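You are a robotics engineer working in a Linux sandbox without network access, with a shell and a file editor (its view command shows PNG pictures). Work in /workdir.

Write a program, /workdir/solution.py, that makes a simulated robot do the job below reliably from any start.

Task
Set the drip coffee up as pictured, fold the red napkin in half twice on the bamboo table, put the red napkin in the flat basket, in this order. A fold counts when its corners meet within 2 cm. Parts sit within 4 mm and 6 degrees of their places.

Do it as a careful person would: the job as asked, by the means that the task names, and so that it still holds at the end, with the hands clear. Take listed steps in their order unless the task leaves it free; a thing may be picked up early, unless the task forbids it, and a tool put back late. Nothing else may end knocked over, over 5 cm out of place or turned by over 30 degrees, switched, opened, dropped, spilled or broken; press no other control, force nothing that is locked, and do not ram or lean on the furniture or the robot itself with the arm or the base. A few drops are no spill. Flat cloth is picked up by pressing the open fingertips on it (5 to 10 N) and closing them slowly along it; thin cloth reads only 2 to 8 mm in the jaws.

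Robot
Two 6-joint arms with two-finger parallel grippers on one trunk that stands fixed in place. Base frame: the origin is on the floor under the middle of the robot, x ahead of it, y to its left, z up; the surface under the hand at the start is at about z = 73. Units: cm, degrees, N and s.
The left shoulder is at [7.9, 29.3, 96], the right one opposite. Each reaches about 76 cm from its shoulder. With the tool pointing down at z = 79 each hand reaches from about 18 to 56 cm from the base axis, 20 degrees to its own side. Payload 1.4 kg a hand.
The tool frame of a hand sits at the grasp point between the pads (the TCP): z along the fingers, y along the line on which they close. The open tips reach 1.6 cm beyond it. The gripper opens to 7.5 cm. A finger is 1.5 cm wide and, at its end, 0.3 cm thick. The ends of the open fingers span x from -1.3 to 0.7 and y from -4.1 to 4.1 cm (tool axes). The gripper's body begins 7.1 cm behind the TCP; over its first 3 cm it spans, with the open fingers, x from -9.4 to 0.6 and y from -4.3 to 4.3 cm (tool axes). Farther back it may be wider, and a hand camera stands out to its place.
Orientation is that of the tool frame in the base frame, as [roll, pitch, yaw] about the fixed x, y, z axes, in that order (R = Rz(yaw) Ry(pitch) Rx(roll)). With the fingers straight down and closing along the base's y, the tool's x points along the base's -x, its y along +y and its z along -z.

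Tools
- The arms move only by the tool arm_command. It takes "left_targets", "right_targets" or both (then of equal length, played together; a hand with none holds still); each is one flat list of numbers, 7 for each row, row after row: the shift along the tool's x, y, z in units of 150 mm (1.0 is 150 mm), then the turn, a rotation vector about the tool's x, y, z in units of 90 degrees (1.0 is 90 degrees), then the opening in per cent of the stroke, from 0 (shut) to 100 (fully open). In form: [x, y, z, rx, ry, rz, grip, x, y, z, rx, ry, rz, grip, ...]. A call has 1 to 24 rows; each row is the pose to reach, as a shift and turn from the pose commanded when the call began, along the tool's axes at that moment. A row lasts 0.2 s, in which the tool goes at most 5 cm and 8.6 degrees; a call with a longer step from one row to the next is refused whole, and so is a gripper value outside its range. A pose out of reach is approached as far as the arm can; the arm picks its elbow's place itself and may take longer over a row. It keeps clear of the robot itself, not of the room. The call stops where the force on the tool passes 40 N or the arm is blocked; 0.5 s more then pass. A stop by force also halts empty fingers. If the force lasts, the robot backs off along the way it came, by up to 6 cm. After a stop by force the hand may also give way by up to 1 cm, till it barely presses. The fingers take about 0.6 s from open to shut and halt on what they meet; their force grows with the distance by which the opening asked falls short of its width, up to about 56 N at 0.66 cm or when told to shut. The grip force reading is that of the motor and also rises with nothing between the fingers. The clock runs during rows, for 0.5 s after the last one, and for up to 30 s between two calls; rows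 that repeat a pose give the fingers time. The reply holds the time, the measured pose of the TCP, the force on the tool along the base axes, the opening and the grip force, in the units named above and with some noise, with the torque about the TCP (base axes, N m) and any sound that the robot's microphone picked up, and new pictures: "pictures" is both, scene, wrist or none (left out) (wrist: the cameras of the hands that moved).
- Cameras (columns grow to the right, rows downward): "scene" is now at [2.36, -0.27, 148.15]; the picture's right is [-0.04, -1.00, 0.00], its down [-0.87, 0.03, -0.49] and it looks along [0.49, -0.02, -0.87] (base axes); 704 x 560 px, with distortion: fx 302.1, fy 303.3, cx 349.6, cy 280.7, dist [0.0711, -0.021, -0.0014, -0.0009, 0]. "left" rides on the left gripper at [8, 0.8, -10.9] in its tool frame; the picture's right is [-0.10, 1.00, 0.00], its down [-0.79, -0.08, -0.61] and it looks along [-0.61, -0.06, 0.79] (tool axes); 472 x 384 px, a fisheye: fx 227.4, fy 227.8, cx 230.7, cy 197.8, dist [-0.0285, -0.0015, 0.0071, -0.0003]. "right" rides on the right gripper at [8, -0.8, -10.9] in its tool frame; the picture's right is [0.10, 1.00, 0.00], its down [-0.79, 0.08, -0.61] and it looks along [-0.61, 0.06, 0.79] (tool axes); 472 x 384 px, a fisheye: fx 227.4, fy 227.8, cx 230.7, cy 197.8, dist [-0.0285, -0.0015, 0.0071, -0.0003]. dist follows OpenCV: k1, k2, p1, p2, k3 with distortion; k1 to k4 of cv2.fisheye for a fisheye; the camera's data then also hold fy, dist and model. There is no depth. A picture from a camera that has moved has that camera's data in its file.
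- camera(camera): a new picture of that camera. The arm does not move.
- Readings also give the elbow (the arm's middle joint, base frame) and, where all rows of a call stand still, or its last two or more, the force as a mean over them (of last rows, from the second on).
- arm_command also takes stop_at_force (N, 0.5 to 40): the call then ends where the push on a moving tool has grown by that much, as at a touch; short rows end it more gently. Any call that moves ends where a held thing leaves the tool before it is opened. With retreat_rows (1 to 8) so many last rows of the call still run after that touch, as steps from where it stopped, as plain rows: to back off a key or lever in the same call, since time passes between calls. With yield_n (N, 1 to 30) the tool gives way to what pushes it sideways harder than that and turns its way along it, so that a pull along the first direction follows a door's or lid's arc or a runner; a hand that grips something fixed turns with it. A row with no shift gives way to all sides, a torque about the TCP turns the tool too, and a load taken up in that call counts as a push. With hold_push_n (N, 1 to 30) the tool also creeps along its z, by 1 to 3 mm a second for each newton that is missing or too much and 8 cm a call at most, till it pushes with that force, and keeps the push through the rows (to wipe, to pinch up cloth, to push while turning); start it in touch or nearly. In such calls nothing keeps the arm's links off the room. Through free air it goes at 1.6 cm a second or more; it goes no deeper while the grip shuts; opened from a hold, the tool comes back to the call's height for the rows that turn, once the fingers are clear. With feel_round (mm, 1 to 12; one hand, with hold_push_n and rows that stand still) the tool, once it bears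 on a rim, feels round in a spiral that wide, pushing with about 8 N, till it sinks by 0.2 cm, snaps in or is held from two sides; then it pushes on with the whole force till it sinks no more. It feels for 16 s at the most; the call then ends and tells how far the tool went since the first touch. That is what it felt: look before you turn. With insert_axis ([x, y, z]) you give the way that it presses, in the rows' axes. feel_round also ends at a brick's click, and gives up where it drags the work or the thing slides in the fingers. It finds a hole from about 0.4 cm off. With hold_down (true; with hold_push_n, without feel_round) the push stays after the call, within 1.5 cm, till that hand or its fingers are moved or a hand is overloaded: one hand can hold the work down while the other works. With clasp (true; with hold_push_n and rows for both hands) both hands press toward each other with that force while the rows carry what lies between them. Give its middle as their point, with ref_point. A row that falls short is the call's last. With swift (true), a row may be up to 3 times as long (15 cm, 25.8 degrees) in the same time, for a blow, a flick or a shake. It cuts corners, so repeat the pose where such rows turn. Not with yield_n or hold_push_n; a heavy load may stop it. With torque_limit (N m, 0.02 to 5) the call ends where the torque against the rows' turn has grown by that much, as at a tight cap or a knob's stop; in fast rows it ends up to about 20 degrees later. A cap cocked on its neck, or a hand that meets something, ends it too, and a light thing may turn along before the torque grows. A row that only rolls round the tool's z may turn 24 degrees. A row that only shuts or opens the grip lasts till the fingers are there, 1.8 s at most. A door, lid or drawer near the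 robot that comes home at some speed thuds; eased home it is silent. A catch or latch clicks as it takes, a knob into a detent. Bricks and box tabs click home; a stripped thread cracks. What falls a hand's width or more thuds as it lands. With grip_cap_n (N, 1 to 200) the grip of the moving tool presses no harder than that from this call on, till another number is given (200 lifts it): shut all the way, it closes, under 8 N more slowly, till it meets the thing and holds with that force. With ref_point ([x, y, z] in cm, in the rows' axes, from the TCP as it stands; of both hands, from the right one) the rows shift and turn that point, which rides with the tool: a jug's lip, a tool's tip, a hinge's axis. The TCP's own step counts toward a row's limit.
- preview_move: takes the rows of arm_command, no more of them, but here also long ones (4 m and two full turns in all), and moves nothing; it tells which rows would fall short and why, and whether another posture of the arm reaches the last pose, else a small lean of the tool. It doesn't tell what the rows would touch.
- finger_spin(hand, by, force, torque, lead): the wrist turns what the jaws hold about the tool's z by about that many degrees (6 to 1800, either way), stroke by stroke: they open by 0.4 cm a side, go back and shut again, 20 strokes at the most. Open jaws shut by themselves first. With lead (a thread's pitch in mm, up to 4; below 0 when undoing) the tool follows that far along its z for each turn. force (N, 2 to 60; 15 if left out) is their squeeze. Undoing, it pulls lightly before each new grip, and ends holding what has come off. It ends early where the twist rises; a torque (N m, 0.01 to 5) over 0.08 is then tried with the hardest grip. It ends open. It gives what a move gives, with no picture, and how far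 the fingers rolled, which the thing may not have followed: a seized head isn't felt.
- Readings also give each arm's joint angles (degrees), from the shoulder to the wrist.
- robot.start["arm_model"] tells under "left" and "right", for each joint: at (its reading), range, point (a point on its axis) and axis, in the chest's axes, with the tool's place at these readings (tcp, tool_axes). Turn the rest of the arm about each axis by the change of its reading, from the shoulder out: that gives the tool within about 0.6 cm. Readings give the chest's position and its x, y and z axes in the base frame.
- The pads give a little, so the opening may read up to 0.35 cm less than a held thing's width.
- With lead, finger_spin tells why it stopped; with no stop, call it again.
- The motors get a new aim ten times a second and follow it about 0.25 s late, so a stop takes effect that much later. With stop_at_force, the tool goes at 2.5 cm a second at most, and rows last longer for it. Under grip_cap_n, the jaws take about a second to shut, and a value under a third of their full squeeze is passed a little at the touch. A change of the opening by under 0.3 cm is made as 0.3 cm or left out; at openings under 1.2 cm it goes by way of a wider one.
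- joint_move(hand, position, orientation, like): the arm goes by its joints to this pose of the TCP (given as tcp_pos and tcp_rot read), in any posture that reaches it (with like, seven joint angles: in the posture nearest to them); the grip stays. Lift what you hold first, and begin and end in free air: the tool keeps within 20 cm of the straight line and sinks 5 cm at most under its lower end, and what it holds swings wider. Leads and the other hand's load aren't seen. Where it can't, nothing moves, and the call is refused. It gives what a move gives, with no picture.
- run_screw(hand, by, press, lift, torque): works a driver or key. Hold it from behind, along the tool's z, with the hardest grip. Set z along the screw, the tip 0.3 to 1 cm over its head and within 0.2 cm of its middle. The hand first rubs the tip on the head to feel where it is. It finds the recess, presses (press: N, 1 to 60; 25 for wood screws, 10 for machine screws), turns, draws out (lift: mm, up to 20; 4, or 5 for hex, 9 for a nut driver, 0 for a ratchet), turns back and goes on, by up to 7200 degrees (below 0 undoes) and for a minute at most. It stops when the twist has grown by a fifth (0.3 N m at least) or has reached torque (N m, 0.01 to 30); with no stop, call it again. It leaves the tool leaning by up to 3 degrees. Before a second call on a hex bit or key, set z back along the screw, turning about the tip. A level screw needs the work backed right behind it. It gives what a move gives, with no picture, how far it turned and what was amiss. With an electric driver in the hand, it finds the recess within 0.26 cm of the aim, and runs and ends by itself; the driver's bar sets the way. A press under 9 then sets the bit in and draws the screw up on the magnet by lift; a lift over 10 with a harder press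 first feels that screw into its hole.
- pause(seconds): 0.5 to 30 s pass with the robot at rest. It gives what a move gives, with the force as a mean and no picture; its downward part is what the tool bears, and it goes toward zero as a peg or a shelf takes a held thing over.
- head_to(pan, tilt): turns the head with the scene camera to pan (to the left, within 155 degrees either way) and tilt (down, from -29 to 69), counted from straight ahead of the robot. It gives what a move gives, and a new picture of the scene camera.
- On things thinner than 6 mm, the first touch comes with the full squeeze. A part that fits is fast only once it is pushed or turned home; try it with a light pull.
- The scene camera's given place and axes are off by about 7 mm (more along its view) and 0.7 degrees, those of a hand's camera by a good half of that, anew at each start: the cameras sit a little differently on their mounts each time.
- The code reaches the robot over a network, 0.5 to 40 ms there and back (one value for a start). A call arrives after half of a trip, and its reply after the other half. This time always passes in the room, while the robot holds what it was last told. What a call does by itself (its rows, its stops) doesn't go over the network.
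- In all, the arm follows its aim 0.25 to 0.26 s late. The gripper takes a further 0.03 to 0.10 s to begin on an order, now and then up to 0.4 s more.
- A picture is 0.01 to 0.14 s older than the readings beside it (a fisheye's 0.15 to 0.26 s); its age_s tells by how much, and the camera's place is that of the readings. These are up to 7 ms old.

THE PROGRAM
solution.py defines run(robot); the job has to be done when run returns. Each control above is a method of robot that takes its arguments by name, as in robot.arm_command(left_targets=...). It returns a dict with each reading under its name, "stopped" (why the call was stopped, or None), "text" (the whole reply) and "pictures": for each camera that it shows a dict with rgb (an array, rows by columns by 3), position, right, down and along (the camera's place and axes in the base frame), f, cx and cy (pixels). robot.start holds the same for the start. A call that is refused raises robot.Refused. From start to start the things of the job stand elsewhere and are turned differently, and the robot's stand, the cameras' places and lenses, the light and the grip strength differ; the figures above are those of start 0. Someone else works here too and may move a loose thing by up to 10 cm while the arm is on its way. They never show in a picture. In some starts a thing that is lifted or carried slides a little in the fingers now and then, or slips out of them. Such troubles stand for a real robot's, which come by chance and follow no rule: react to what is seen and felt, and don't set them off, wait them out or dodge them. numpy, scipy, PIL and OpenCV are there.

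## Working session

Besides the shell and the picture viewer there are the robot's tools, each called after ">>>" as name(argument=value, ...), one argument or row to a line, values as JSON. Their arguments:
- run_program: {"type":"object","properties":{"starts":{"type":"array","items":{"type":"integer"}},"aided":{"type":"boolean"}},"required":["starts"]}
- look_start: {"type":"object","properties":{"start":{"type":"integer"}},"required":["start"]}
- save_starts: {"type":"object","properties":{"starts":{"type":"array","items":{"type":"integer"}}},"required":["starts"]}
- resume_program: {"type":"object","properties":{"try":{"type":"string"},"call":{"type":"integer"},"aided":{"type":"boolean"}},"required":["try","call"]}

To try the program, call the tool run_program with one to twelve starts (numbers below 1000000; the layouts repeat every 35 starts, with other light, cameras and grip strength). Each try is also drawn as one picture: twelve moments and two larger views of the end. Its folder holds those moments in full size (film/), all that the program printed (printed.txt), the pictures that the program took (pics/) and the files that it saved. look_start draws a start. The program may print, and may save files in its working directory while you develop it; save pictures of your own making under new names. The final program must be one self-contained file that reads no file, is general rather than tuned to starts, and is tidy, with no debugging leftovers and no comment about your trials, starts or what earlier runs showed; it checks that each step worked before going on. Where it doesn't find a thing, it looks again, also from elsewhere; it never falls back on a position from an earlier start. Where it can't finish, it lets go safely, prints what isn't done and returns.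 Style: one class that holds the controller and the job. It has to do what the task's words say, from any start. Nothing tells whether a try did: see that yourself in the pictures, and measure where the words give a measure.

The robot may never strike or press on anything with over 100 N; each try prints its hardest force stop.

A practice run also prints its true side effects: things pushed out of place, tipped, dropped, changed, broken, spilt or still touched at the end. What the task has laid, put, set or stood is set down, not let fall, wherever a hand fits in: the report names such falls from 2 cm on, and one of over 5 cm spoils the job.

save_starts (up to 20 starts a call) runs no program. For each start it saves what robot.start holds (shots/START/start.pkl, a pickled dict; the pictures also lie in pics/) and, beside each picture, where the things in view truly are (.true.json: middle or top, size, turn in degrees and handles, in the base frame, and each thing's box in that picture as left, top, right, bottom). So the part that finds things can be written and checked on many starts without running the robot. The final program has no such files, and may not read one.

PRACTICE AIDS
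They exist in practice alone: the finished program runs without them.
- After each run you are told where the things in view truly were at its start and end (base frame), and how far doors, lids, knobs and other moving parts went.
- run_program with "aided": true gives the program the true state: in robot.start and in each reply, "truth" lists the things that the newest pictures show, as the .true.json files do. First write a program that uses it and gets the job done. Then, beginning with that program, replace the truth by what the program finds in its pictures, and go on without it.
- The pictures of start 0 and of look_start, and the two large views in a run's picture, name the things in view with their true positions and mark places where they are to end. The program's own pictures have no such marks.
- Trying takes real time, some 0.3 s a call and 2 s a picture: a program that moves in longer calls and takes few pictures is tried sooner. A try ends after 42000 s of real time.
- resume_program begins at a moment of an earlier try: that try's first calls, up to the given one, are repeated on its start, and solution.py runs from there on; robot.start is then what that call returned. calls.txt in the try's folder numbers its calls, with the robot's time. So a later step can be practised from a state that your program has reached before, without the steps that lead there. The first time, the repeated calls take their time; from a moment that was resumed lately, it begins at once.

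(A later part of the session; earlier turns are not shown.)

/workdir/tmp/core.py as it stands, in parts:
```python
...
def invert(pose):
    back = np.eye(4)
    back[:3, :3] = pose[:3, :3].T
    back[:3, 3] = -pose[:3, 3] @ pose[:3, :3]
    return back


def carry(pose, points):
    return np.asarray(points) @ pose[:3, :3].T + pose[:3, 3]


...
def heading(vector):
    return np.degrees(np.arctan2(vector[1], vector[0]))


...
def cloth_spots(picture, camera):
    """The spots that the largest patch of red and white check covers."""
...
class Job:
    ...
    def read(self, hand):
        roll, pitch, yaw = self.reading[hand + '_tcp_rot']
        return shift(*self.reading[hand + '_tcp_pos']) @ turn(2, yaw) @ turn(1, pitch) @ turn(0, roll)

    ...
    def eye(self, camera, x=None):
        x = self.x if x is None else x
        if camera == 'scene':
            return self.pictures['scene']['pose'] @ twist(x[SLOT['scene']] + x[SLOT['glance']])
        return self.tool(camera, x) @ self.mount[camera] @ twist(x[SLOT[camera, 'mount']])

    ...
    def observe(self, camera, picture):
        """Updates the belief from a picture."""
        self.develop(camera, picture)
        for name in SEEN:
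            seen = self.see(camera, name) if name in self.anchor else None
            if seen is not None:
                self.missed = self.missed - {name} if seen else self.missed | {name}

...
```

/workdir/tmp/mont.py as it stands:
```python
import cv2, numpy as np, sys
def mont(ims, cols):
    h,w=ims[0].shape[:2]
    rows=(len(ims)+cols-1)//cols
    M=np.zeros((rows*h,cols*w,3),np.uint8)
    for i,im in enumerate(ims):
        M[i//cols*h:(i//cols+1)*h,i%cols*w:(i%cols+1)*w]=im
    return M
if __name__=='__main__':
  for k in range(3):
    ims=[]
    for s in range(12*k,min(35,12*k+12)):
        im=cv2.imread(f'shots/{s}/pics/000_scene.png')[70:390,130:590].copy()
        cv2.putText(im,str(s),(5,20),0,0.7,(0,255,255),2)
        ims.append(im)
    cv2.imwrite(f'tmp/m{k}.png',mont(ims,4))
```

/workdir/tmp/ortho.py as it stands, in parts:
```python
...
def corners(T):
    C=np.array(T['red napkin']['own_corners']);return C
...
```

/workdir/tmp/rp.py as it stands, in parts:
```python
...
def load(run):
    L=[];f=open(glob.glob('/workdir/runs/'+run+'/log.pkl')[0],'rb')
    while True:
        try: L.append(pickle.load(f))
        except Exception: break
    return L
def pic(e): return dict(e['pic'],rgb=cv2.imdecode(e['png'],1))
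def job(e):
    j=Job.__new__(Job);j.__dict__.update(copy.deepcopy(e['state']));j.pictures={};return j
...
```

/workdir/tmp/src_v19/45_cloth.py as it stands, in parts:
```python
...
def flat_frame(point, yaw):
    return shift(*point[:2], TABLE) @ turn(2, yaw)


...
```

```bash
cd /workdir; grep -H -E '>>|@ behind|Error|Traceback' runs/047_*/out.txt | sed 's/runs.047_start//;s/.out.txt//' | cut -c1-150; cd tmp; python3 seq.py 047 2>&1 | sed 's/{.*}//' | cut -c1-125
```

```text
1016:>> the fingers did not catch both of the napkin's layers
1016:@ behind 0.00 obs 58
1016:Traceback (most recent call last):
1016:>>                                               ^^^^^^^^^^^^^^^^^^^^^^^^^^^^^^
1020:@ behind 0.00 obs 43
1020:Traceback (most recent call last):
1020:>>                                               ^^^^^^^^^^^^^^^^^^^^^^^^^^^^^^
1021:@ behind 0.00 obs 43
1021:Traceback (most recent call last):
1021:>>                                               ^^^^^^^^^^^^^^^^^^^^^^^^^^^^^^
1022:@ behind 0.00 obs 52
1022:>> the napkin's corner is not where it was
1022:Traceback (most recent call last):
1022:>> ^
1024:>> the fingers did not catch both of the napkin's layers
1024:@ behind 0.00 obs 61
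1024:Traceback (most recent call last):
1024:>>                                               ^^^^^^^^^^^^^^^^^^^^^^^^^^^^^^
1031:@ behind 0.00 obs 43
1031:Traceback (most recent call last):
1031:>>                                               ^^^^^^^^^^^^^^^^^^^^^^^^^^^^^^
1032:@ behind 0.00 obs 43
1032:Traceback (most recent call last):
1032:>>                                               ^^^^^^^^^^^^^^^^^^^^^^^^^^^^^^
1036:>> the fingers did not catch the napkin
1036:Traceback (most recent call last):
1036:>> ^
1038:>> the fingers did not catch both of the napkin's layers
1038:@ behind 0.00 obs 64
1038:Traceback (most recent call last):
1038:>>                                               ^^^^^^^^^^^^^^^^^^^^^^^^^^^^^^
1039:>> the fingers did not catch both of the napkin's layers
1039:>> the fingers did not catch both of the napkin's layers
1039:@ behind 0.00 obs 79
1039:Traceback (most recent call last):
1039:>>                                               ^^^^^^^^^^^^^^^^^^^^^^^^^^^^^^
1040:@ behind 0.00 obs 43
1040:Traceback (most recent call last):
1040:>>                                               ^^^^^^^^^^^^^^^^^^^^^^^^^^^^^^
1042:@ behind 0.00 obs 43
1042:>> the napkin's corner is not where it was
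1042:Traceback (most recent call last):
1042:>> ^
1016  ["the fingers did not catch both of the napkin's ", '                                              ^']
   F1  #36 a  6 0-3 -0.6, 0.2, 0.4 | 1-2 -0.1,-0.9, 0.2
   pinl#42 a  7 0-3 -0.5, 0.5, 0.2 | 1-2  1.2,-1.1, 1.2
   opnl#43 a  7 0-3 -0.5, 0.5, 0.2 | 1-2  0.4,-1.1, 0.1
   pre #48 a  7 0-3 -0.5, 0.5, 0.2 | 1-2  0.4,-1.1, 0.1
   F2  #51 a  6 0-3 -0.5, 0.5, 0.2 | 1-2 -0.2,-0.5, 0.7
   pinl#57 a  7 0-3 -0.5, 0.8, 0.0 | 1-2 -0.1,-1.3, 0.4
   pinr#64 a  6 0-3 -0.5, 0.9, 0.0 | 1-2  0.1,-0.7, 1.1
   opnr#76 a 17 c0 -0.2, 1.2, 0.0 | c1 -3.7,-0.9, 3.6 | c2 -3.6, 0.3, 3.1 MAX 5.5 xy 4.1
   opnl#78 a 14 c0 -0.3, 1.3, 0.0 | c1 -0.6,-0.4, 0.8 | c2 -1.1, 0.2, 1.0 MAX 1.9 xy 1.7
   pre #81 a 13 c0 -0.3, 1.4, 0.0 | c1 -0.5,-0.4, 0.8 | c2 -1.1, 0.2, 1.0 MAX 2.0 xy 1.8
   F2  #84 a 13 c0 -0.3, 1.4, 0.0 | c1 -0.3,-1.1, 0.1 | c2 -0.1, 0.4, 0.7 MAX 2.5 xy 2.5
1020  ['                                              ^']
   F1  #36 a 13 0-3  0.6,-1.5, 0.3 | 1-2  0.9,-0.3, 0.1
   pinl#42 a 16 0-3  0.6,-1.3, 0.2 | 1-2  0.1, 0.9, 0.0
   pinr#49 a 13 0-3  0.5,-1.4, 0.2 | 1-2  0.1, 0.8,-0.5
   opnr#61 a 16 c0  0.4,-0.7, 0.0 | c1 -3.5,-1.0, 3.0 | c2 -3.6,-1.9, 3.0 MAX 5.1 xy 4.1
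   opnl#64 a 15 c0  0.4,-0.2, 0.0 | c1 -0.8,-1.0, 2.1 | c2 -3.6,-1.4, 2.6 MAX 4.9 xy 4.1
   pre #67 a 12 c0  0.3,-0.3, 0.0 | c1 -0.2,-0.8, 0.5 | c2 -1.3,-1.4, 0.8 MAX 2.1 xy 2.0
   F2  #70 a 13 c0  0.4,-0.2, 0.0 | c1  0.0,-0.7, 0.4 | c2 -1.1,-0.8, 0.7 MAX 1.7 xy 1.6
1021  ['                                              ^']
   F1  #36 a  8 0-3 -0.0,-0.2, 0.4 | 1-2  0.2,-0.3, 0.1
   pinl#42 a  9 0-3 -0.2, 0.1, 0.2 | 1-2 -0.1,-1.2, 1.8
   pinr#49 a  7 0-3 -0.1, 0.2, 0.2 | 1-2  0.1, 0.1, 2.1
   opnr#61 a 15 c0  0.1, 1.0, 0.4 | c1 -4.3,-1.0, 3.9 | c2 -4.3, 0.2, 2.2 MAX 6.0 xy 4.8
   opnl#63 a 12 c0 -0.1, 1.0, 0.0 | c1 -2.6,-1.9, 4.1 | c2 -3.6, 0.0, 1.9 MAX 5.7 xy 3.9
   pre #66 a 10 c0 -0.1, 1.0, 0.0 | c1  0.1,-0.6, 0.5 | c2 -2.7, 0.2, 0.9 MAX 2.9 xy 2.9
   F2  #69 a 10 c0 -0.0, 1.1, 0.0 | c1  0.3,-0.5, 0.5 | c2 -2.4, 0.4, 0.5 MAX 2.8 xy 2.8
1022  ["the napkin's corner is not where it was", '^']
   F1  #42 a  9 0-3 -0.2, 0.1, 0.2 | 1-2 -0.1,-0.5, 0.1
   pinl#51 a  9 0-3 -0.2, 0.3, 0.1 | 1-2 -0.3,-0.1, 2.6
1024  ["the fingers did not catch both of the napkin's ", '                                              ^']
   F1  #36 a  9 0-3 -0.6,-0.6, 0.1 | 1-2 -0.3,-0.8, 0.0
   pinl#42 a 13 0-3 -0.7,-0.5, 0.2 | 1-2 -0.6, 0.0,-0.1
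   opnl#43 a 12 0-3 -0.7,-0.6, 0.2 | 1-2 -0.4,-0.4,-0.3
   pre #48 a 11 0-3 -0.7,-0.6, 0.2 | 1-2 -0.5,-0.6,-0.4
   F2  #51 a 12 0-3 -0.7,-0.4, 0.2 | 1-2 -0.2,-0.6, 0.4
   pinl#60 a 14 0-3 -0.5,-0.4, 0.2 | 1-2 -0.1,-1.4, 0.4
   pinr#67 a 13 0-3 -0.5,-0.5, 0.3 | 1-2 -0.0,-0.9, 1.3
   opnr#79 a 21 c0 -0.4, 1.4, 0.0 | c1 -3.6,-0.9, 3.2 | c2 -3.3, 0.6, 2.7 MAX 5.0 xy 3.8
   opnl#82 a 20 c0 -0.5, 1.5, 0.0 | c1 -1.1,-0.7, 2.4 | c2 -2.9, 1.2, 0.5 MAX 3.3 xy 3.1
   pre #85 a 17 c0 -0.5, 1.5, 0.0 | c1 -0.1, 0.0, 0.6 | c2 -1.7, 0.8, 0.6 MAX 2.0 xy 1.9
   F2  #88 a 17 c0 -0.5, 1.5, 0.0 | c1  0.6, 0.5, 0.0 | c2 -0.7, 1.1, 0.7 MAX 1.6 xy 1.6
1031  ['                                              ^']
   F1  #36 a  8 0-3 -0.3,-0.8, 0.4 | 1-2  0.0, 0.1, 0.0
   pinl#42 a  9 0-3 -0.2,-0.6, 0.5 | 1-2 -0.1,-0.2,-0.1
   pinr#49 a  8 0-3 -0.2,-0.6, 0.5 | 1-2 -0.0,-0.2, 0.0
   opnr#61 a 19 c0 -0.1, 1.1, 0.0 | c1 -2.9,-0.6, 2.1 | c2 -2.8,-0.4, 2.2 MAX 3.9 xy 3.3
   opnl#64 a 18 c0 -0.2, 1.1, 0.0 | c1 -2.8,-1.4, 3.2 | c2 -1.8,-0.5, 3.0 MAX 4.8 xy 3.6
   pre #67 a 13 c0 -0.2, 1.2, 0.0 | c1  1.1,-0.9, 1.4 | c2 -0.3,-0.4, 1.7 MAX 2.8 xy 2.5
   F2  #70 a 13 c0 -0.2, 1.2, 0.0 | c1  1.2,-0.8, 1.4 | c2  0.3,-0.4, 0.9 MAX 2.8 xy 2.4
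1032  ['                                              ^']
   F1  #36 a  9 0-3 -0.3, 0.1, 0.3 | 1-2 -0.0,-0.8, 0.1
   pinl#42 a 10 0-3 -0.5, 0.5, 0.1 | 1-2  0.0,-0.9, 0.2
   pinr#49 a  8 0-3 -0.3, 0.6, 0.1 | 1-2  0.0,-0.6, 0.7
   opnr#61 a 27 c0 -0.4, 1.0, 0.2 | c1 -3.7,-0.9, 2.5 | c2 -3.5,-0.1, 2.3 MAX 4.6 xy 3.8
   opnl#64 a 27 c0 -0.3, 1.1, 0.0 | c1 -3.3,-1.8, 2.8 | c2 -4.1, 0.1, 1.9 MAX 5.0 xy 4.1
   pre #67 a 20 c0 -0.6, 1.1, 0.0 | c1 -0.1,-1.4, 1.5 | c2 -1.2,-0.2, 1.2 MAX 2.9 xy 2.5
   F2  #70 a 21 c0 -0.5, 1.2, 0.0 | c1  0.4,-1.4, 0.9 | c2 -0.6,-0.3, 0.8 MAX 2.9 xy 2.8
1036  ['the fingers did not catch the napkin', '^']
1038  ["the fingers did not catch both of the napkin's ", '                                              ^']
   F1  #36 a  8 0-3 -0.7, 0.5, 0.1 | 1-2 -0.4,-0.6, 0.2
   pinl#45 a 10 0-3 -0.8, 0.7, 0.2 | 1-2 -0.5,-0.5,-0.1
   opnl#46 a  9 0-3 -0.8, 0.7, 0.2 | 1-2 -0.6,-0.9,-0.2
   pre #51 a  9 0-3 -0.8, 0.7, 0.2 | 1-2 -0.8,-1.0,-0.4
   F2  #54 a  7 0-3 -0.8, 0.8, 0.3 | 1-2 -0.6,-0.6, 0.7
   pinl#63 a  9 0-3 -1.0, 2.3, 0.0 | 1-2 -0.1,-0.4,-0.7
   pinr#70 a  8 0-3 -1.2, 2.7, 0.0 | 1-2 -0.1,-0.7,-0.3
   opnr#82 a 22 c0 -0.8, 2.8, 0.0 | c1 -4.4, 2.1, 2.5 | c2 -4.3, 2.5, 3.0 MAX 5.8 xy 5.0
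   opnl#84 a 19 c0 -1.0, 3.2, 0.0 | c1 -2.6, 1.9, 2.0 | c2 -3.1, 2.1, 1.1 MAX 3.9 xy 3.7
   pre #87 a 17 c0 -1.2, 3.2, 0.0 | c1 -2.5, 2.0, 1.9 | c2 -3.1, 2.2, 1.0 MAX 3.9 xy 3.8
   F2  #90 a 19 c0 -1.1, 3.1, 0.0 | c1 -0.8, 2.5, 0.9 | c2 -3.0, 2.4, 0.4 MAX 3.8 xy 3.8
1039  ["the fingers did not catch both of the napkin's ", "the fingers did not catch both of the napkin's ", '               
   F1  #36 a 11 0-3  0.4,-1.0, 0.3 | 1-2  0.6,-0.2, 0.1
   pinl#42 a 14 0-3  0.2,-0.7, 0.2 | 1-2 -0.2, 0.6, 1.0
   opnl#43 a 12 0-3  0.3,-0.6, 0.2 | 1-2  0.1, 0.1, 0.0
   pre #48 a 12 0-3  0.3,-0.6, 0.2 | 1-2  0.1, 0.1, 0.2
   F2  #51 a 12 0-3  0.3,-0.6, 0.2 | 1-2  0.2,-0.0, 0.0
   pinl#60 a 11 0-3  0.3,-0.6, 0.2 | 1-2 -0.5,-0.2, 1.0
   opnl#61 a 11 0-3  0.3,-0.6, 0.2 | 1-2 -0.2,-0.1, 0.1
   pre #66 a 11 0-3  0.3,-0.6, 0.2 | 1-2 -0.2,-0.1, 0.1
   F2  #69 a 13 0-3  0.1,-0.4, 0.2 | 1-2 -0.0,-0.1, 0.0
   pinl#78 a 13 0-3  0.1,-0.2, 0.2 | 1-2 -0.1,-0.8, 1.4
   pinr#85 a 12 0-3  0.2,-0.1, 0.2 | 1-2  0.0, 0.2, 1.6
   opnr#97 a 25 c0  0.0, 0.3, 0.2 | c1 -3.1,-0.5, 3.2 | c2 -3.0, 0.3, 1.8 MAX 4.5 xy 3.3
   opnl#100 a 24 c0 -0.0, 0.4, 0.1 | c1 -1.0,-1.3, 3.4 | c2 -2.5, 0.2, 3.3 MAX 4.2 xy 2.5
   pre #103 a 20 c0 -0.1, 0.4, 0.0 | c1  1.4,-0.8, 0.7 | c2 -0.4, 0.4, 1.9 MAX 2.5 xy 2.2
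1040  ['                                              ^']
   F1  #36 a  9 0-3  0.5,-1.4, 0.4 | 1-2  0.7,-0.7, 0.2
   pinl#42 a 11 0-3  0.4,-1.1, 0.1 | 1-2 -0.1,-0.5, 1.3
   pinr#49 a 10 0-3  0.3,-1.1, 0.1 | 1-2 -0.1, 0.2, 1.3
   opnr#61 a 19 c0  0.5,-1.0, 0.1 | c1 -3.4,-0.7, 3.1 | c2 -3.4,-0.2, 1.9 MAX 4.9 xy 3.9
   opnl#64 a 18 c0  0.4,-0.7, 0.0 | c1 -0.9,-1.4, 2.5 | c2 -3.9, 0.1, 1.5 MAX 4.6 xy 4.3
   pre #67 a 16 c0  0.4,-0.3, 0.0 | c1  0.2,-0.8, 0.1 | c2 -1.9, 0.4, 1.9 MAX 3.1 xy 2.4
   F2  #70 a 16 c0  0.4,-0.3, 0.0 | c1  0.1,-0.6, 0.1 | c2 -1.1, 0.5, 1.1 MAX 2.1 xy 1.7
1042  ["the napkin's corner is not where it was", '^']
   F1  #36 a  9 0-3 -0.1, 0.0, 0.6 | 1-2  0.1,-0.2, 0.2
   pinl#42 a 10 0-3 -0.1, 0.2, 0.3 | 1-2 -0.1,-0.4, 0.7
```

```bash
cd /workdir/tmp; cat f23.py; cat f24.py; cat seq.py; sed -n 1,200p ../runs/047_start1042/out.txt | cut -c1-170 | tail -40
```

```text
# f23.py RUN: world motion during the fold-2 comb
from seq import *
for d in sorted(glob.glob('/workdir/runs/'+sys.argv[1]+'*')):
    L=load(d.split('/')[-1]);E=[e for e in L if 'second_fold' in e['where'] and e['cam']=='left']
    try: p=max(n for n,e in enumerate(E) if e['where'].endswith('smooth>touch'))
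    except ValueError: continue
    j=job(E[p]);C=np.array(job(E[p-1]).truth['red napkin']['own_corners']);y=j.tool('left')[:3,1];y=y*np.sign(y[0]);R=turn(2,heading(y))[:3,:3];f=lambda v:'%4.1f,%4.1f,%4.1f'%tuple(v);T0=C[3]*[1,1,0]+[0,0,73]
    print(d.split('start')[-1])
    for e in E[p-1:p+3]:
        k=job(e);D=np.array(k.truth['red napkin']['own_corners']);t=k.tool('left')
        print('    ',e['i'],e['where'][-6:],'g%.1f'%k.reading['left_finger_gap'],'T',f((carry(t,TIPS)-T0)@R),*['c%d '%i+f((D[i]-T0)@R) for i in range(4)],'lev %.1f'%k.lever('left',R[:,0]),'F',f(np.array(k.reading['left_force'])@R),'roll %.1f'%(np.degrees(t[2,1])*np.sign(t[0,1])))
# f24.py run_start...: left-hand zooms through the fold-2 arc
from seq import *
ims=[]
for k in sys.argv[1:]:
    L=load(k.replace('_','_start'));E=[e for e in L if 'second_fold' in e['where'] and e['cam']=='left']
    i=min(n for n,e in enumerate(E) if e['where'].endswith('second_fold>lead'))
    for n in (-1,0,1,2,3,4):
        e=E[i+n];im=pic(e)['rgb'][...,::-1];im=cv2.resize(im[70:250,135:335][::-1,::-1],(300,270),interpolation=cv2.INTER_CUBIC)
        im=np.clip(im*1.2,0,255).astype('u1');cv2.putText(im,'%s:%d %s'%(k[4:],e['i'],e['where'][-8:]),(3,14),0,.5,(0,255,255),2);ims.append(im)
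cv2.imwrite('a.png',mont(ims,6))
# seq.py RUN [tags]: napkin offsets (relative to corner 3, packet frame) at the end of each phase
from rp import *
def phases(L):
    S=[];last=''
    for e in L:
        t=e['state']['truth'].get('red napkin');w=e['where']
        if not t or t['lies_open']>.9: continue
        if 'survey' in w: tag={'first_fold':'F1','second_fold':'F2','square_up':'SQ','swivel':'SW','draw_into_basket':'END'}.get(last)
        else:
            last=next((n for n in('first_fold','second_fold','square_up','swivel','draw_into_basket') if n in w),last);tag=None
            if last=='second_fold': tag='opn'+e['cam'][0] if w.endswith('open_toward') else 'pre' if w.endswith('smooth>touch') else 'pin'+e['cam'][0] if w.endswith('pinch>rise') else None
            elif last=='square_up': tag='sqp' if w.endswith('pinch>rise') else 'sqo' if w.endswith('square_up>rise') or w.endswith('open_toward') else None
            elif last=='draw_into_basket': tag='cap' if w.endswith('pinch>rise') else 'cal' if w.endswith('basket>lead') else None
        if not tag: continue
        if S and S[-1][0]==tag: S.pop()
        S.append((tag,e))
    return S
def offsets(e):
    t=e['state']['truth']['red napkin'];C=np.array(t['own_corners']);one=norm(C[0]-C[1])>20
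    a=heading(C[3]-C[2]) if one else heading(C.mean(0)-t['centre'])-45;R=turn(2,a)[:3,:3]
    return one,a,(C-C[3])@R,t
if __name__=='__main__':
  for d in sorted(glob.glob('/workdir/runs/'+sys.argv[1]+'*')):
    L=load(d.split('/')[-1]);o=open(d+'/out.txt').read();k=d.split('start')[-1];print(k,o.split('\n')[0][:70],[l[3:50] for l in o.split('\n') if l[:2]=='>>'][:8])
    for tag,e in phases(L):
        if len(sys.argv)>2 and tag not in sys.argv[2:]: continue
        one,a,C,t=offsets(e);f=lambda v:'%4.1f,%4.1f,%4.1f'%tuple(v)
        if one: print('   %-4s#%d a%3.0f 0-3 %s | 1-2 %s'%(tag,e['i'],a,f(C[0]),f(C[1]-C[2])))
        else: print('   %-4s#%d a%3.0f c0 %s | c1 %s | c2 %s MAX %.1f xy %.1f'%(tag,e['i'],a,f(C[0]),f(C[1]),f(C[2]),norm(C[:,None]-C,axis=2).max(),norm(C[:,None,:2]-C[:,:2],axis=2).max()))
    NAP 38 l [67.4 14.3  0.7] [37.8  9.5  0.3] [37.7  9.7  0.1] [67.5 14.3  0.1] 0.52
#51 t126 w818 second_fold>take_open_corner>pinch l 7 [38.96 10.44 79.51] lag [0.15 0.04 0.19] F [0.8, -0.5, -0.5] gap 5.02 0.1 
    hem l 2.5 from [37.83 10.45] by [-0.11 -0.19  0.  ]
  obs39 l  
    NAP 39 l [67.4 14.3  0.7] [37.8  9.5  0.3] [37.7  9.7  0.1] [67.5 14.3  0.1] 0.52
#52 t128 w824 second_fold>take_open_corner>pinch l 6 [38.9   9.86 76.58] lag [0.13 0.05 0.27] F [-0.8, 0.0, 0.8] gap 5.02 0.2 
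    hem l 1.5 from [37.73 10.26] by [-0.02 -0.13  0.  ]
#53 t129 w826 second_fold>take_open_corner>pinch>nudge l 1 [38.75  9.7  75.9 ] lag [0.14 0.12 0.14] F [2.1, -0.9, 0.1] gap 5.02 0.0 
#54 t131 w842 second_fold>take_open_corner>pinch>press l 10 [38.73  9.49 74.96] lag [0. 0. 0.] F [-1.3, 1.2, 7.0] gap 5.02 0.1 
@ level l -0.96 F7>1.2
#55 t133 w855 second_fold>take_open_corner>pinch>press l 5 [38.77  9.45 74.91] lag [0. 0. 0.] F [-1.5, 1.5, 8.0] gap 5.02 0.0 
@ level l 0.58 F8>-0.7
#56 t134 w869 second_fold>take_open_corner>pinch>press l 5 [38.77  9.44 74.92] lag [0. 0. 0.] F [-1.9, 0.6, 9.2] gap 5.02 0.0 
@ level l -0.53 F9>0.4
#57 t136 w882 second_fold>take_open_corner>pinch>press l 5 [38.78  9.44 74.92] lag [0. 0. 0.] F [-1.8, 1.3, 9.1] gap 5.02 0.1 
@ level l -0.41 F9>0.0
  obs40 l  
    NAP 40 l [67.4 14.3  0.7] [37.9  9.5  0.4] [37.8  9.7  0.1] [67.5 14.3  0.1] 0.52
#58 t136 w889 second_fold>take_open_corner>pinch>pressed>pressed l 1 [38.78  9.44 74.92] lag [0. 0. 0.] F [-2.2, 1.1, 9.4] gap 5.02 0.0 
@ pressed l obs 40 miss [0.01 0.06] z 0.30 roll 1.8 [0. 8. 0.]
  obs41 l  
    NAP 41 l [66.4 14.8  0.4] [41.1  8.8  1.1] [41.1  9.3  0.4] [66.6 14.6  0.1] 0.48
#59 t140 w934 second_fold>take_open_corner>pinch l 17 [40.91  9.39 74.89] lag [0. 0. 0.] F [-2.6, -0.5, 9.6] gap 0.21 50.4 
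  obs42 l  
    NAP 42 l [66.6 14.8  0.4] [40.6  9.5  2. ] [40.6  9.9  1.3] [66.7 14.6  0.1] 0.48
#60 t142 w961 second_fold>take_open_corner>pinch>rise l 7 [40.46  9.99 75.84] lag [-0.46  0.58 -2.01] F [0.6, -0.7, -0.3] gap 0.21 50.4 
  obs43 l  
    NAP 43 l [66.6 14.7  0.4] [41.4  9.7  5.7] [41.4 10.1  5. ] [66.8 14.5  0.1] 0.47
#62 t145 w995 second_fold>take_open_corner l 7 [41.26 10.17 79.45] lag [-0.19  0.08 -0.38] F [-0.5, 0.3, 0.3] gap 0.21 50.3 
@ behind 0.00 obs 43
#63 t148 w1022 second_fold l 9 [40.61 10.81 75.79] lag [ 0.08 -0.1   0.19] F [0.0, -0.9, 0.2] gap 0.21 49.9 
  obs44 r  
    NAP 44 r [66.6 14.7  0.4] [41.  10.   2.4] [41.1  9.9  1.5] [66.8 14.5  0.1] 0.47
#65 t154 w1095 second_fold>pinch>travel r 29 [41.91 -7.82 83.95] lag [0.18 0.04 0.31] F [-0.5, 0.7, 0.2] gap 5.02 0.0 
    hem r 5 from [40.2 -5.2] by None
  obs45 r  
    NAP 45 r [66.6 14.7  0.4] [41.  10.1  2.4] [41.1  9.9  1.5] [66.8 14.5  0.1] 0.47
#66 t157 w1116 second_fold>pinch r 7 [41.46 -6.03 79.61] lag [0.16 0.08 0.32] F [0.1, 0.3, 0.6] gap 5.02 0.1 
    hem r 6 from [40.2 -5.2] by None
  obs46 r  
```

```bash
cd /workdir/tmp; cat rp.py | head -60; cat > f26.py <<'E'
# f26.py run_start idx...: pictures
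from seq import *
ims=[]
for k in sys.argv[1:]:
    r,ii=k.split(':');L=load(r.replace('_','_start'))
    for i in ii.split(','):
        e=[e for e in L if e['i']==int(i)][0];im=pic(e)['rgb'][...,::-1].copy();im=cv2.resize(im,(472,384));cv2.putText(im,'%s:%d %s'%(r[4:],e['i'],e['where'][-14:]),(3,14),0,.5,(0,255,255),2);ims.append(im)
cv2.imwrite('a.png',mont(ims,3))
E
grep -E 'hem r|obs[0-9]+ r' ../runs/047_start1022/out.txt | tail -8;grep -E 'hem r|obs[0-9]+ r' ../runs/047_start1042/out.txt | tail -6; tail -30 ../runs/047_start1036/out.txt | cut -c1-170 | head -22; python3 f26.py 047_1042:44,45,46 047_1022:53,54,55
```

```text
import pickle,cv2,numpy as np,sys,glob,copy
sys.path.insert(0,'/workdir/tmp')
import core as c
from core import *
from mont import mont
from shapefit import drawfit,NM
np.set_printoptions(precision=2,suppress=True,linewidth=170)
def load(run):
    L=[];f=open(glob.glob('/workdir/runs/'+run+'/log.pkl')[0],'rb')
    while True:
        try: L.append(pickle.load(f))
        except Exception: break
    return L
def pic(e): return dict(e['pic'],rgb=cv2.imdecode(e['png'],1))
def job(e):
    j=Job.__new__(Job);j.__dict__.update(copy.deepcopy(e['state']));j.pictures={};return j
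def show(j,cam,sc=2,names=None):
    p=j.pictures[cam];P={n:j.pose(n) for n in j.anchor}
    return drawfit(p,p['rgb'],j.eye(cam),P,sc,names)
def crop(j,cam,name,im,sc,half=110,z=3):
    u=project(j.pictures[cam],carry(invert(j.eye(cam))@j.pose(name),[0,0,z]))
    x,y=int(u[0]*sc),int(u[1]*sc);h=int(half*sc)
    im=cv2.copyMakeBorder(im,h,h,h,h,0);return im[max(y,0):max(y,0)+2*h,max(x,0):max(x,0)+2*h]
if __name__=='__main__':
    L=load(sys.argv[1]);name=sys.argv[2];ims=[];sc=float(sys.argv[3]);half=int(sys.argv[4])
    for a in sys.argv[5:]:
        raw=a.endswith('r');e=L[int(a.rstrip('r'))];j=job(e);j.observe(e['cam'],pic(e))
        im=show(j,e['cam'],sc,['basket'] if raw else None)
        if raw: im=cv2.resize(pic(e)['rgb'][...,::-1],None,fx=sc,fy=sc,interpolation=cv2.INTER_CUBIC)
        if name!='all': im=crop(j,e['cam'],name,im,sc,half)
        im=np.ascontiguousarray(im);cv2.putText(im,a,(5,20),0,.7,(0,255,255),2);ims.append(im)
    cv2.imwrite('/workdir/tmp/a.png',mont(ims,max(1,min(len(ims),1400//ims[0].shape[1]))))
  obs33 r  
  obs35 r  
  obs53 r  
    hem r 5 from [28.95 -6.08] by None
  obs54 r  
    hem r 6 from [28.95 -6.08] by None
  obs55 r  
    hem r 6 from [28.95 -6.08] by None
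  obs44 r  
    hem r 5 from [40.2 -5.2] by None
  obs45 r  
    hem r 6 from [40.2 -5.2] by None
  obs46 r  
    hem r 6 from [40.2 -5.2] by None
  obs16 l  
    NAP 16 l [35.5 27.9  0. ] [34.1 -2.   0.1] [62.9 -2.2  0.1] [61.9 28.1  0.1] 0.97
  obs17 r  
    NAP 17 r [35.5 27.9  0. ] [34.1 -2.   0.1] [62.9 -2.2  0.1] [61.9 28.1  0.1] 0.97
#32 t69 w377 first_fold>pinch l 17 [34.63 24.95 74.55] lag [0. 0. 0.] F [-1.9, -1.8, 9.5] gap 0.19 56.1 
#32 t69 w377 first_fold>pinch r 17 [36.83 -2.87 74.22] lag [0. 0. 0.] F [-3.2, -3.8, 8.8] gap 0.0 44.2 
  obs18 l  
    NAP 18 l [35.3 28.1  1.7] [32.7 -1.4  0.1] [62.7 -2.   0.1] [61.8 28.2  0.1] 0.99
  obs19 r  
    NAP 19 r [35.3 28.1  1.7] [32.7 -1.4  0.1] [62.7 -2.   0.1] [61.8 28.2  0.1] 0.99
#33 t71 w403 first_fold>pinch>rise l 7 [34.32 25.14 76.28] lag [-0.28  0.19 -1.23] F [0.3, -0.4, -0.3] gap 0.19 57.2 
#33 t71 w403 first_fold>pinch>rise r 7 [37.25 -2.54 75.48] lag [ 0.44  0.34 -1.69] F [0.2, -0.3, 0.4] gap 0.0 43.6 
>> the fingers did not catch the napkin
Traceback (most recent call last):
  File "solution.py", line 1893, in run
    try: j.run()
         ~~~~~^^
  File "solution.py", line 1832, in run
    while steps and self.attempt(*steps[0][1:]):
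                    ~~~~~~~~~~~~^^^^^^^^^^^^^^^
  File "solution.py", line 1938, in att
    raise KeyboardInterrupt('end')
```

View /workdir/tmp/a.png

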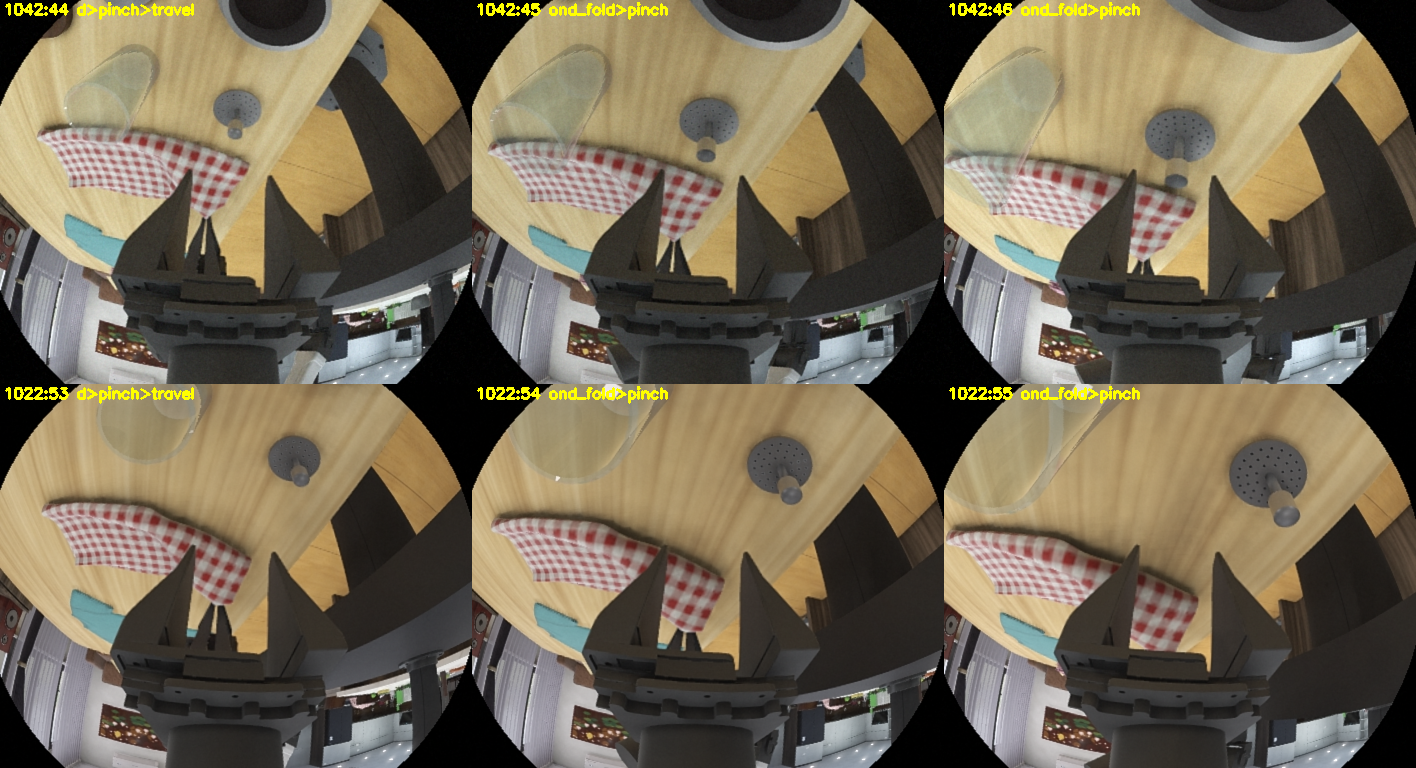

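```bash
cd /workdir/tmp; cat > f27.py <<'E'
from seq import *
import re
ims=[]
for d in sorted(glob.glob('/workdir/runs/'+sys.argv[1]+'*')):
    L=load(d.split('/')[-1]);o=open(d+'/out.txt').read()
    E=[e for e in L if 'second_fold>pinch' in e['where'] and e['cam']=='right'][:3]
    H=re.findall(r'hem r \S+ from \[\s*(\S+)\s+(\S+?)\s*\] by (.*)',o)[-3:]
    print(d[-4:],H)
    for e,h in list(zip(E,H))[:1]:
        j=job(e);j.observe('right',pic(e));yaw=heading(j.corners[2:].sum(0)-j.corners[:2].sum(0));fr=flat_frame([float(h[0]),float(h[1])],yaw)
        sp=carry(invert(fr),cloth_spots(j.pictures['right'],j.eye('right')))[:,:2]
        im=np.full((300,300,3),255,'u1')
        for p in sp: cv2.circle(im,(int(100+p[1]*-12+120),int(200-p[0]*12)),1,(0,0,255),-1)
        cv2.drawMarker(im,(220,200),(0,0,0));cv2.putText(im,d[-4:],(3,14),0,.5,(0,0,0),1);ims.append(im)
cv2.imwrite('a.png',mont(ims,4))
E
python3 f27.py 047; grep -n "def cloth_spots" -A32 ../src/45_cloth.py
```

```text
1016 [('35.', '-0.6', '[-0.97  4.11  0.  ]'), ('34.03', '3.51', '[-0.29  0.44  0.  ]'), ('33.74', '3.95', '[-0.01 -0.27  0.  ]')]
1020 [('41.6', '-3.8', '[-1.1   2.36  0.  ]'), ('40.5', '-1.44', '[-0.22  0.15  0.  ]'), ('40.28', '-1.29', '[-0.04 -0.11  0.  ]')]
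1021 [('30.2', '-4.', '[-1.51  4.34  0.  ]'), ('28.69', '0.34', '[-0.12  0.23  0.  ]'), ('28.58', '0.57', '[ 0.05 -0.15  0.  ]')]
1022 [('28.95', '-6.08', 'None'), ('28.95', '-6.08', 'None'), ('28.95', '-6.08', 'None')]
1024 [('41.94', '-2.94', '[-1.04  1.35  0.  ]'), ('40.9', '-1.59', '[-0.28  0.08  0.  ]'), ('40.62', '-1.51', '[-0.17 -0.21  0.  ]')]
1031 [('43.4', '-3.6', '[-1.54  2.41  0.  ]'), ('41.86', '-1.19', '[-0.18  0.2   0.  ]'), ('41.68', '-0.99', '[-0.04 -0.02  0.  ]')]
1032 [('37.8', '-2.', '[-1.65  2.56  0.  ]'), ('36.15', '0.56', '[-0.41  0.31  0.  ]'), ('35.74', '0.87', '[-0.09  0.06  0.  ]')]
1036 [('34.26', '-2.66', '[-0.64 -0.57  0.  ]'), ('33.62', '-3.23', '[ 0.21 -0.36  0.  ]'), ('33.83', '-3.59', '[ 0.19 -0.23  0.  ]')]
1038 [('34.78', '-2.52', '[-1.97  1.79  0.  ]'), ('32.81', '-0.73', '[-0.09  0.18  0.  ]'), ('32.72', '-0.55', '[-0.16 -0.01  0.  ]')]
1039 [('41.95', '-6.8', '[-1.24  3.64  0.  ]'), ('40.71', '-3.17', '[-0.23  0.28  0.  ]'), ('40.48', '-2.89', '[0.21 0.54 0.  ]')]
1040 [('38.6', '2.6', '[-1.89  4.12  0.  ]'), ('36.71', '6.72', '[-0.36  0.34  0.  ]'), ('36.34', '7.05', '[-0.08  0.08  0.  ]')]
1042 [('40.2', '-5.2', 'None'), ('40.2', '-5.2', 'None'), ('40.2', '-5.2', 'None')]
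```

View /workdir/tmp/a.png

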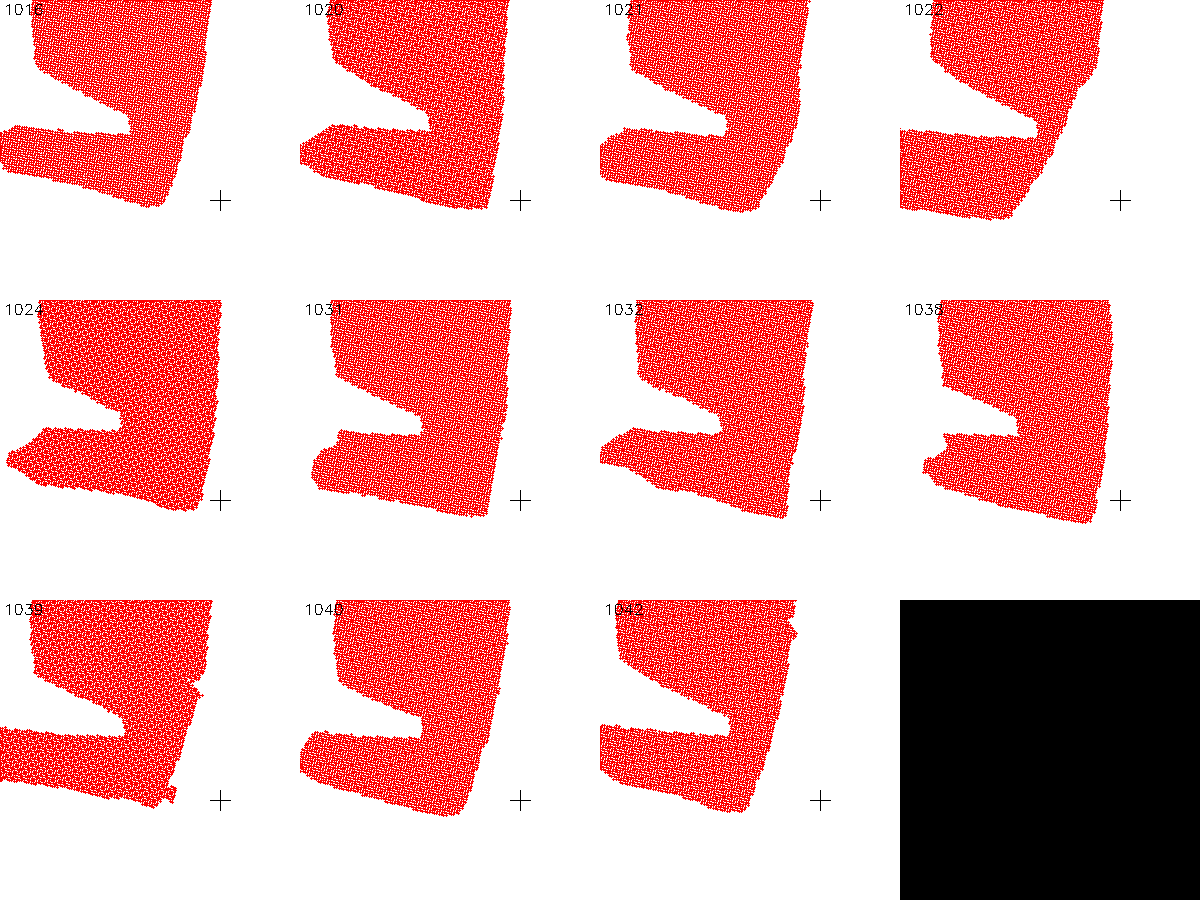

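```bash
cd /workdir/tmp; python3 f23.py 047 | cut -c1-150 | grep -v retire; cat > f28.py <<'E'
# f28.py run_start...: left-hand zooms through the fold-2 release and comb
from seq import *
ims=[]
for k in sys.argv[1:]:
    L=load(k.replace('_','_start'));E=[e for e in L if 'second_fold' in e['where'] and e['cam']=='left']
    i=max(n for n,e in enumerate(E) if e['where'].endswith('open_toward'))
    for n in (-1,0,1,2,4,5):
        if i+n>=len(E): ims.append(np.zeros((270,300,3),'u1'));continue
        e=E[i+n];im=pic(e)['rgb'][...,::-1];im=cv2.resize(im[50:266,115:355][::-1,::-1],(300,270),interpolation=cv2.INTER_CUBIC)
        im=np.clip(im*1.2,0,255).astype('u1');cv2.putText(im,'%s:%d %s'%(k[4:],e['i'],e['where'][-8:]),(3,14),0,.5,(0,255,255),2);ims.append(im)
cv2.imwrite('a.png',mont(ims,6))
E
python3 f28.py 047_1021 047_1038 047_1040 047_1031 047_1020
```

```text
1016
     80 >touch g1.2 T -5.6,-1.5, 2.5 c0 -0.4, 1.3, 0.1 c1 -0.6,-0.4, 0.9 c2 -1.1, 0.1, 1.1 c3  0.0, 0.0, 0.1 lev 0.2 F -0.3, 0.6, 0.5 roll 7.3
     81 >touch g1.3 T -5.4,-1.6, 0.1 c0 -0.2, 1.1, 0.1 c1 -0.3,-0.7, 0.9 c2 -0.9,-0.1, 1.1 c3  0.2,-0.2, 0.1 lev -0.9 F -0.7, 1.1, 4.6 roll 7.1
     82 smooth g7.3 T -2.5,-1.6,-0.1 c0 -0.3, 0.8, 0.1 c1 -0.1,-1.8, 0.1 c2  0.1,-0.3, 0.2 c3  0.0,-0.5, 0.0 lev -4.2 F -1.6,-0.5, 6.0 roll 1.0
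     83 e>rise g7.3 T -2.4,-1.4, 5.2 c0 -0.4, 0.9, 0.1 c1 -0.1,-1.6, 0.2 c2 -0.1,-0.1, 0.8 c3  0.0,-0.5, 0.1 lev 0.6 F  0.3,-0.8,-1.0 roll 0.9
1020
     66 >touch g1.3 T -6.0,-2.1, 2.5 c0  0.4,-0.2, 0.1 c1 -0.1,-0.7, 0.6 c2 -1.3,-1.2, 0.9 c3  0.0, 0.0, 0.1 lev -0.4 F  0.2, 0.4, 1.0 roll 7.1
     67 >touch g1.3 T -5.8,-2.3, 0.3 c0  0.4,-0.3, 0.1 c1 -0.1,-0.8, 0.6 c2 -1.2,-1.4, 0.9 c3  0.1,-0.0, 0.1 lev 0.2 F -2.2, 1.4, 4.1 roll 7.3
     68 smooth g7.3 T -2.9,-2.6, 0.2 c0  0.4,-0.6, 0.1 c1  0.1,-1.1, 0.4 c2 -1.1,-1.3, 0.8 c3  0.0,-0.4, 0.1 lev -3.0 F -2.0,-0.5, 5.7 roll 1.5
     69 e>rise g7.3 T -2.8,-2.2, 4.7 c0  0.4,-0.6, 0.1 c1  0.1,-1.1, 0.5 c2 -1.1,-1.2, 0.8 c3  0.0,-0.4, 0.1 lev -1.8 F  0.4,-0.9,-1.3 roll 1.0
1021
     65 >touch g1.2 T -6.3,-3.2, 2.5 c0 -0.1, 1.0, 0.1 c1  0.1,-0.6, 0.6 c2 -2.7, 0.2, 1.0 c3  0.0, 0.0, 0.1 lev -1.1 F  0.9,-0.2,-0.9 roll 7.1
     66 >touch g1.3 T -6.4,-3.0, 0.7 c0 -0.1, 1.0, 0.1 c1  0.1,-0.6, 0.6 c2 -2.7, 0.2, 1.0 c3  0.0, 0.0, 0.1 lev -0.8 F -0.8, 1.6, 6.4 roll 7.4
     67 smooth g7.3 T -3.4,-3.2, 0.7 c0 -0.2, 1.0, 0.1 c1  0.2,-0.5, 0.2 c2 -2.5, 0.2, 0.6 c3 -0.1,-0.2, 0.1 lev -3.5 F -0.9, 0.1, 6.8 roll 1.7
     68 e>rise g7.2 T -3.4,-3.0, 5.7 c0 -0.1, 0.9, 0.1 c1  0.2,-0.6, 0.6 c2 -2.5, 0.2, 0.6 c3 -0.1,-0.2, 0.1 lev 0.3 F -0.4,-0.5,-0.8 roll 1.5
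1024
     84 >touch g1.4 T -5.7,-0.1, 2.4 c0 -0.7, 1.4, 0.1 c1 -0.2,-0.0, 0.7 c2 -2.2, 0.9, 0.7 c3  0.0, 0.0, 0.1 lev 0.0 F  0.0, 0.5, 0.5 roll 7.2
     85 >touch g1.3 T -5.1,-0.4, 0.4 c0 -0.1, 1.1, 0.1 c1  0.3,-0.4, 0.7 c2 -1.4, 0.4, 0.7 c3  0.4,-0.4, 0.1 lev 0.0 F -1.3, 0.8, 2.6 roll 7.9
     86 smooth g7.3 T -2.3,-0.8, 0.3 c0 -0.5, 0.8, 0.1 c1  1.0,-0.1, 0.1 c2 -0.6, 0.3, 0.9 c3  0.0,-0.6, 0.0 lev -3.6 F -2.5, 0.2, 5.9 roll 1.5
     87 e>rise g7.3 T -2.4,-0.6, 4.7 c0 -0.5, 0.9, 0.1 c1  0.6,-0.2, 0.1 c2 -0.7, 0.4, 0.8 c3  0.0,-0.6, 0.1 lev 0.0 F -0.8, 0.4,-0.8 roll 0.8
1031
     66 >touch g1.2 T -5.7,-1.4, 2.5 c0 -0.3, 1.1, 0.1 c1  1.1,-0.8, 1.5 c2 -0.4,-0.4, 1.8 c3  0.0, 0.0, 0.1 lev 0.8 F -0.7, 0.7, 0.4 roll 7.4
     67 >touch g1.3 T -5.5,-1.5, 0.5 c0 -0.1, 0.9, 0.1 c1  1.3,-1.0, 1.5 c2 -0.1,-0.7, 1.8 c3  0.2,-0.2, 0.1 lev -0.8 F -2.8, 2.1, 7.2 roll 7.2
     68 smooth g7.3 T -2.5,-1.7, 0.4 c0 -0.2, 0.6, 0.1 c1  1.6,-1.3, 1.4 c2  0.5,-1.0, 0.9 c3  0.1,-0.5, 0.1 lev -2.8 F -2.9, 0.1, 5.8 roll 1.3
     69 e>rise g7.3 T -2.7,-1.6, 5.3 c0 -0.2, 0.6, 0.1 c1  1.3,-1.2, 1.5 c2  0.5,-0.9, 1.0 c3  0.1,-0.5, 0.1 lev -0.1 F  1.1, 0.0,-0.2 roll 0.8
1032
     66 >touch g1.4 T -7.1,-2.0, 2.5 c0 -0.7, 0.8, 0.1 c1  0.2,-1.4, 1.6 c2 -1.1,-0.4, 1.3 c3  0.0, 0.0, 0.1 lev -1.2 F  1.6,-1.0, 0.3 roll 7.4
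     67 >touch g1.2 T -7.1,-2.0, 0.5 c0 -0.3, 0.7, 0.1 c1  0.6,-1.6, 1.6 c2 -0.7,-0.7, 1.3 c3  0.5,-0.3, 0.1 lev -0.7 F -2.4, 1.6, 4.8 roll 7.2
     68 smooth g7.3 T -4.2,-2.5, 0.5 c0 -0.6, 0.5, 0.1 c1  0.9,-2.0, 0.1 c2 -0.1,-1.0, 0.3 c3  0.1,-0.5, 0.1 lev -1.8 F -2.4, 1.2, 4.9 roll 0.8
     69 e>rise g7.3 T -4.2,-2.3, 5.3 c0 -0.6, 0.5, 0.1 c1  0.8,-1.9, 1.0 c2 -0.4,-0.9, 0.9 c3  0.1,-0.5, 0.1 lev -0.3 F  0.4,-0.3, 0.1 roll 0.5
1038
     86 >touch g1.4 T -7.1, 1.1, 2.6 c0 -1.5, 3.0, 0.1 c1 -2.9, 1.5, 2.1 c2 -3.4, 1.6, 1.2 c3  0.0, 0.0, 0.1 lev -0.7 F  0.1, 0.1, 0.6 roll 7.3
     87 >touch g1.2 T -6.9, 0.9, 0.2 c0 -1.2, 2.8, 0.1 c1 -2.4, 1.4, 2.0 c2 -3.0, 1.5, 1.1 c3  0.4,-0.3, 0.1 lev 0.2 F -2.1, 2.1, 5.2 roll 7.1
     88 smooth g7.3 T -4.2, 0.8,-0.2 c0 -1.6, 2.6, 0.1 c1 -0.9, 2.0, 0.1 c2 -3.4, 1.6, 0.6 c3 -0.1,-0.3, 0.0 lev 0.4 F -3.5, 0.9, 6.5 roll 0.5
     89 e>rise g7.3 T -4.1, 0.9, 5.4 c0 -1.6, 2.6, 0.1 c1 -1.2, 2.0, 1.0 c2 -3.4, 1.6, 0.5 c3 -0.1,-0.3, 0.1 lev -0.8 F  0.1, 0.1, 0.1 roll 0.7
1039
     102 >touch g1.3 T -5.1,-2.1, 2.6 c0 -0.1, 0.4, 0.1 c1  1.5,-0.6, 0.8 c2 -0.4, 0.3, 2.0 c3  0.0, 0.0, 0.1 lev -0.6 F  0.6,-0.1,-0.1 roll 7.2
     103 >touch g1.3 T -4.9,-2.1, 0.3 c0  0.0, 0.4, 0.1 c1  1.6,-0.7, 0.8 c2 -0.3, 0.3, 2.0 c3  0.1,-0.0, 0.1 lev -0.6 F -1.6, 1.9, 4.8 roll 7.0
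     104 smooth g7.3 T -1.9,-2.4, 0.3 c0 -0.1, 0.1, 0.1 c1  2.0,-0.6, 0.1 c2  0.8, 0.1, 0.1 c3  0.0,-0.3, 0.1 lev -3.4 F -2.2, 0.8, 5.3 roll 1.7
     105 e>rise g7.3 T -1.8,-2.1, 5.0 c0 -0.1, 0.1, 0.1 c1  1.8,-0.9, 0.5 c2  0.7, 0.1, 1.0 c3  0.0,-0.3, 0.1 lev -0.8 F  0.3, 0.2,-0.4 roll 1.3
1040
     66 >touch g1.3 T -7.1,-1.3, 2.5 c0  0.4,-0.4, 0.1 c1  0.2,-0.9, 0.3 c2 -1.8, 0.2, 1.9 c3  0.0, 0.0, 0.1 lev -0.4 F -0.5, 0.3, 0.3 roll 7.2
     67 >touch g1.3 T -7.0,-1.4, 0.3 c0  0.6,-0.4, 0.1 c1  0.4,-0.9, 0.2 c2 -1.7, 0.1, 2.0 c3  0.2,-0.1, 0.1 lev -0.1 F -1.4, 0.5, 4.5 roll 7.4
     68 smooth g7.2 T -4.0,-1.7, 0.2 c0  0.6,-0.8, 0.2 c1  0.3,-0.9, 0.3 c2 -1.0,-0.0, 1.3 c3  0.1,-0.4, 0.1 lev -3.8 F -0.5, 0.3, 6.0 roll 1.2
     69 e>rise g7.2 T -4.1,-1.5, 5.4 c0  0.6,-0.7, 0.1 c1  0.3,-1.0, 0.2 c2 -1.0,-0.0, 1.2 c3  0.1,-0.4, 0.1 lev 2.4 F -1.3, 1.0,-0.3 roll 0.9
```

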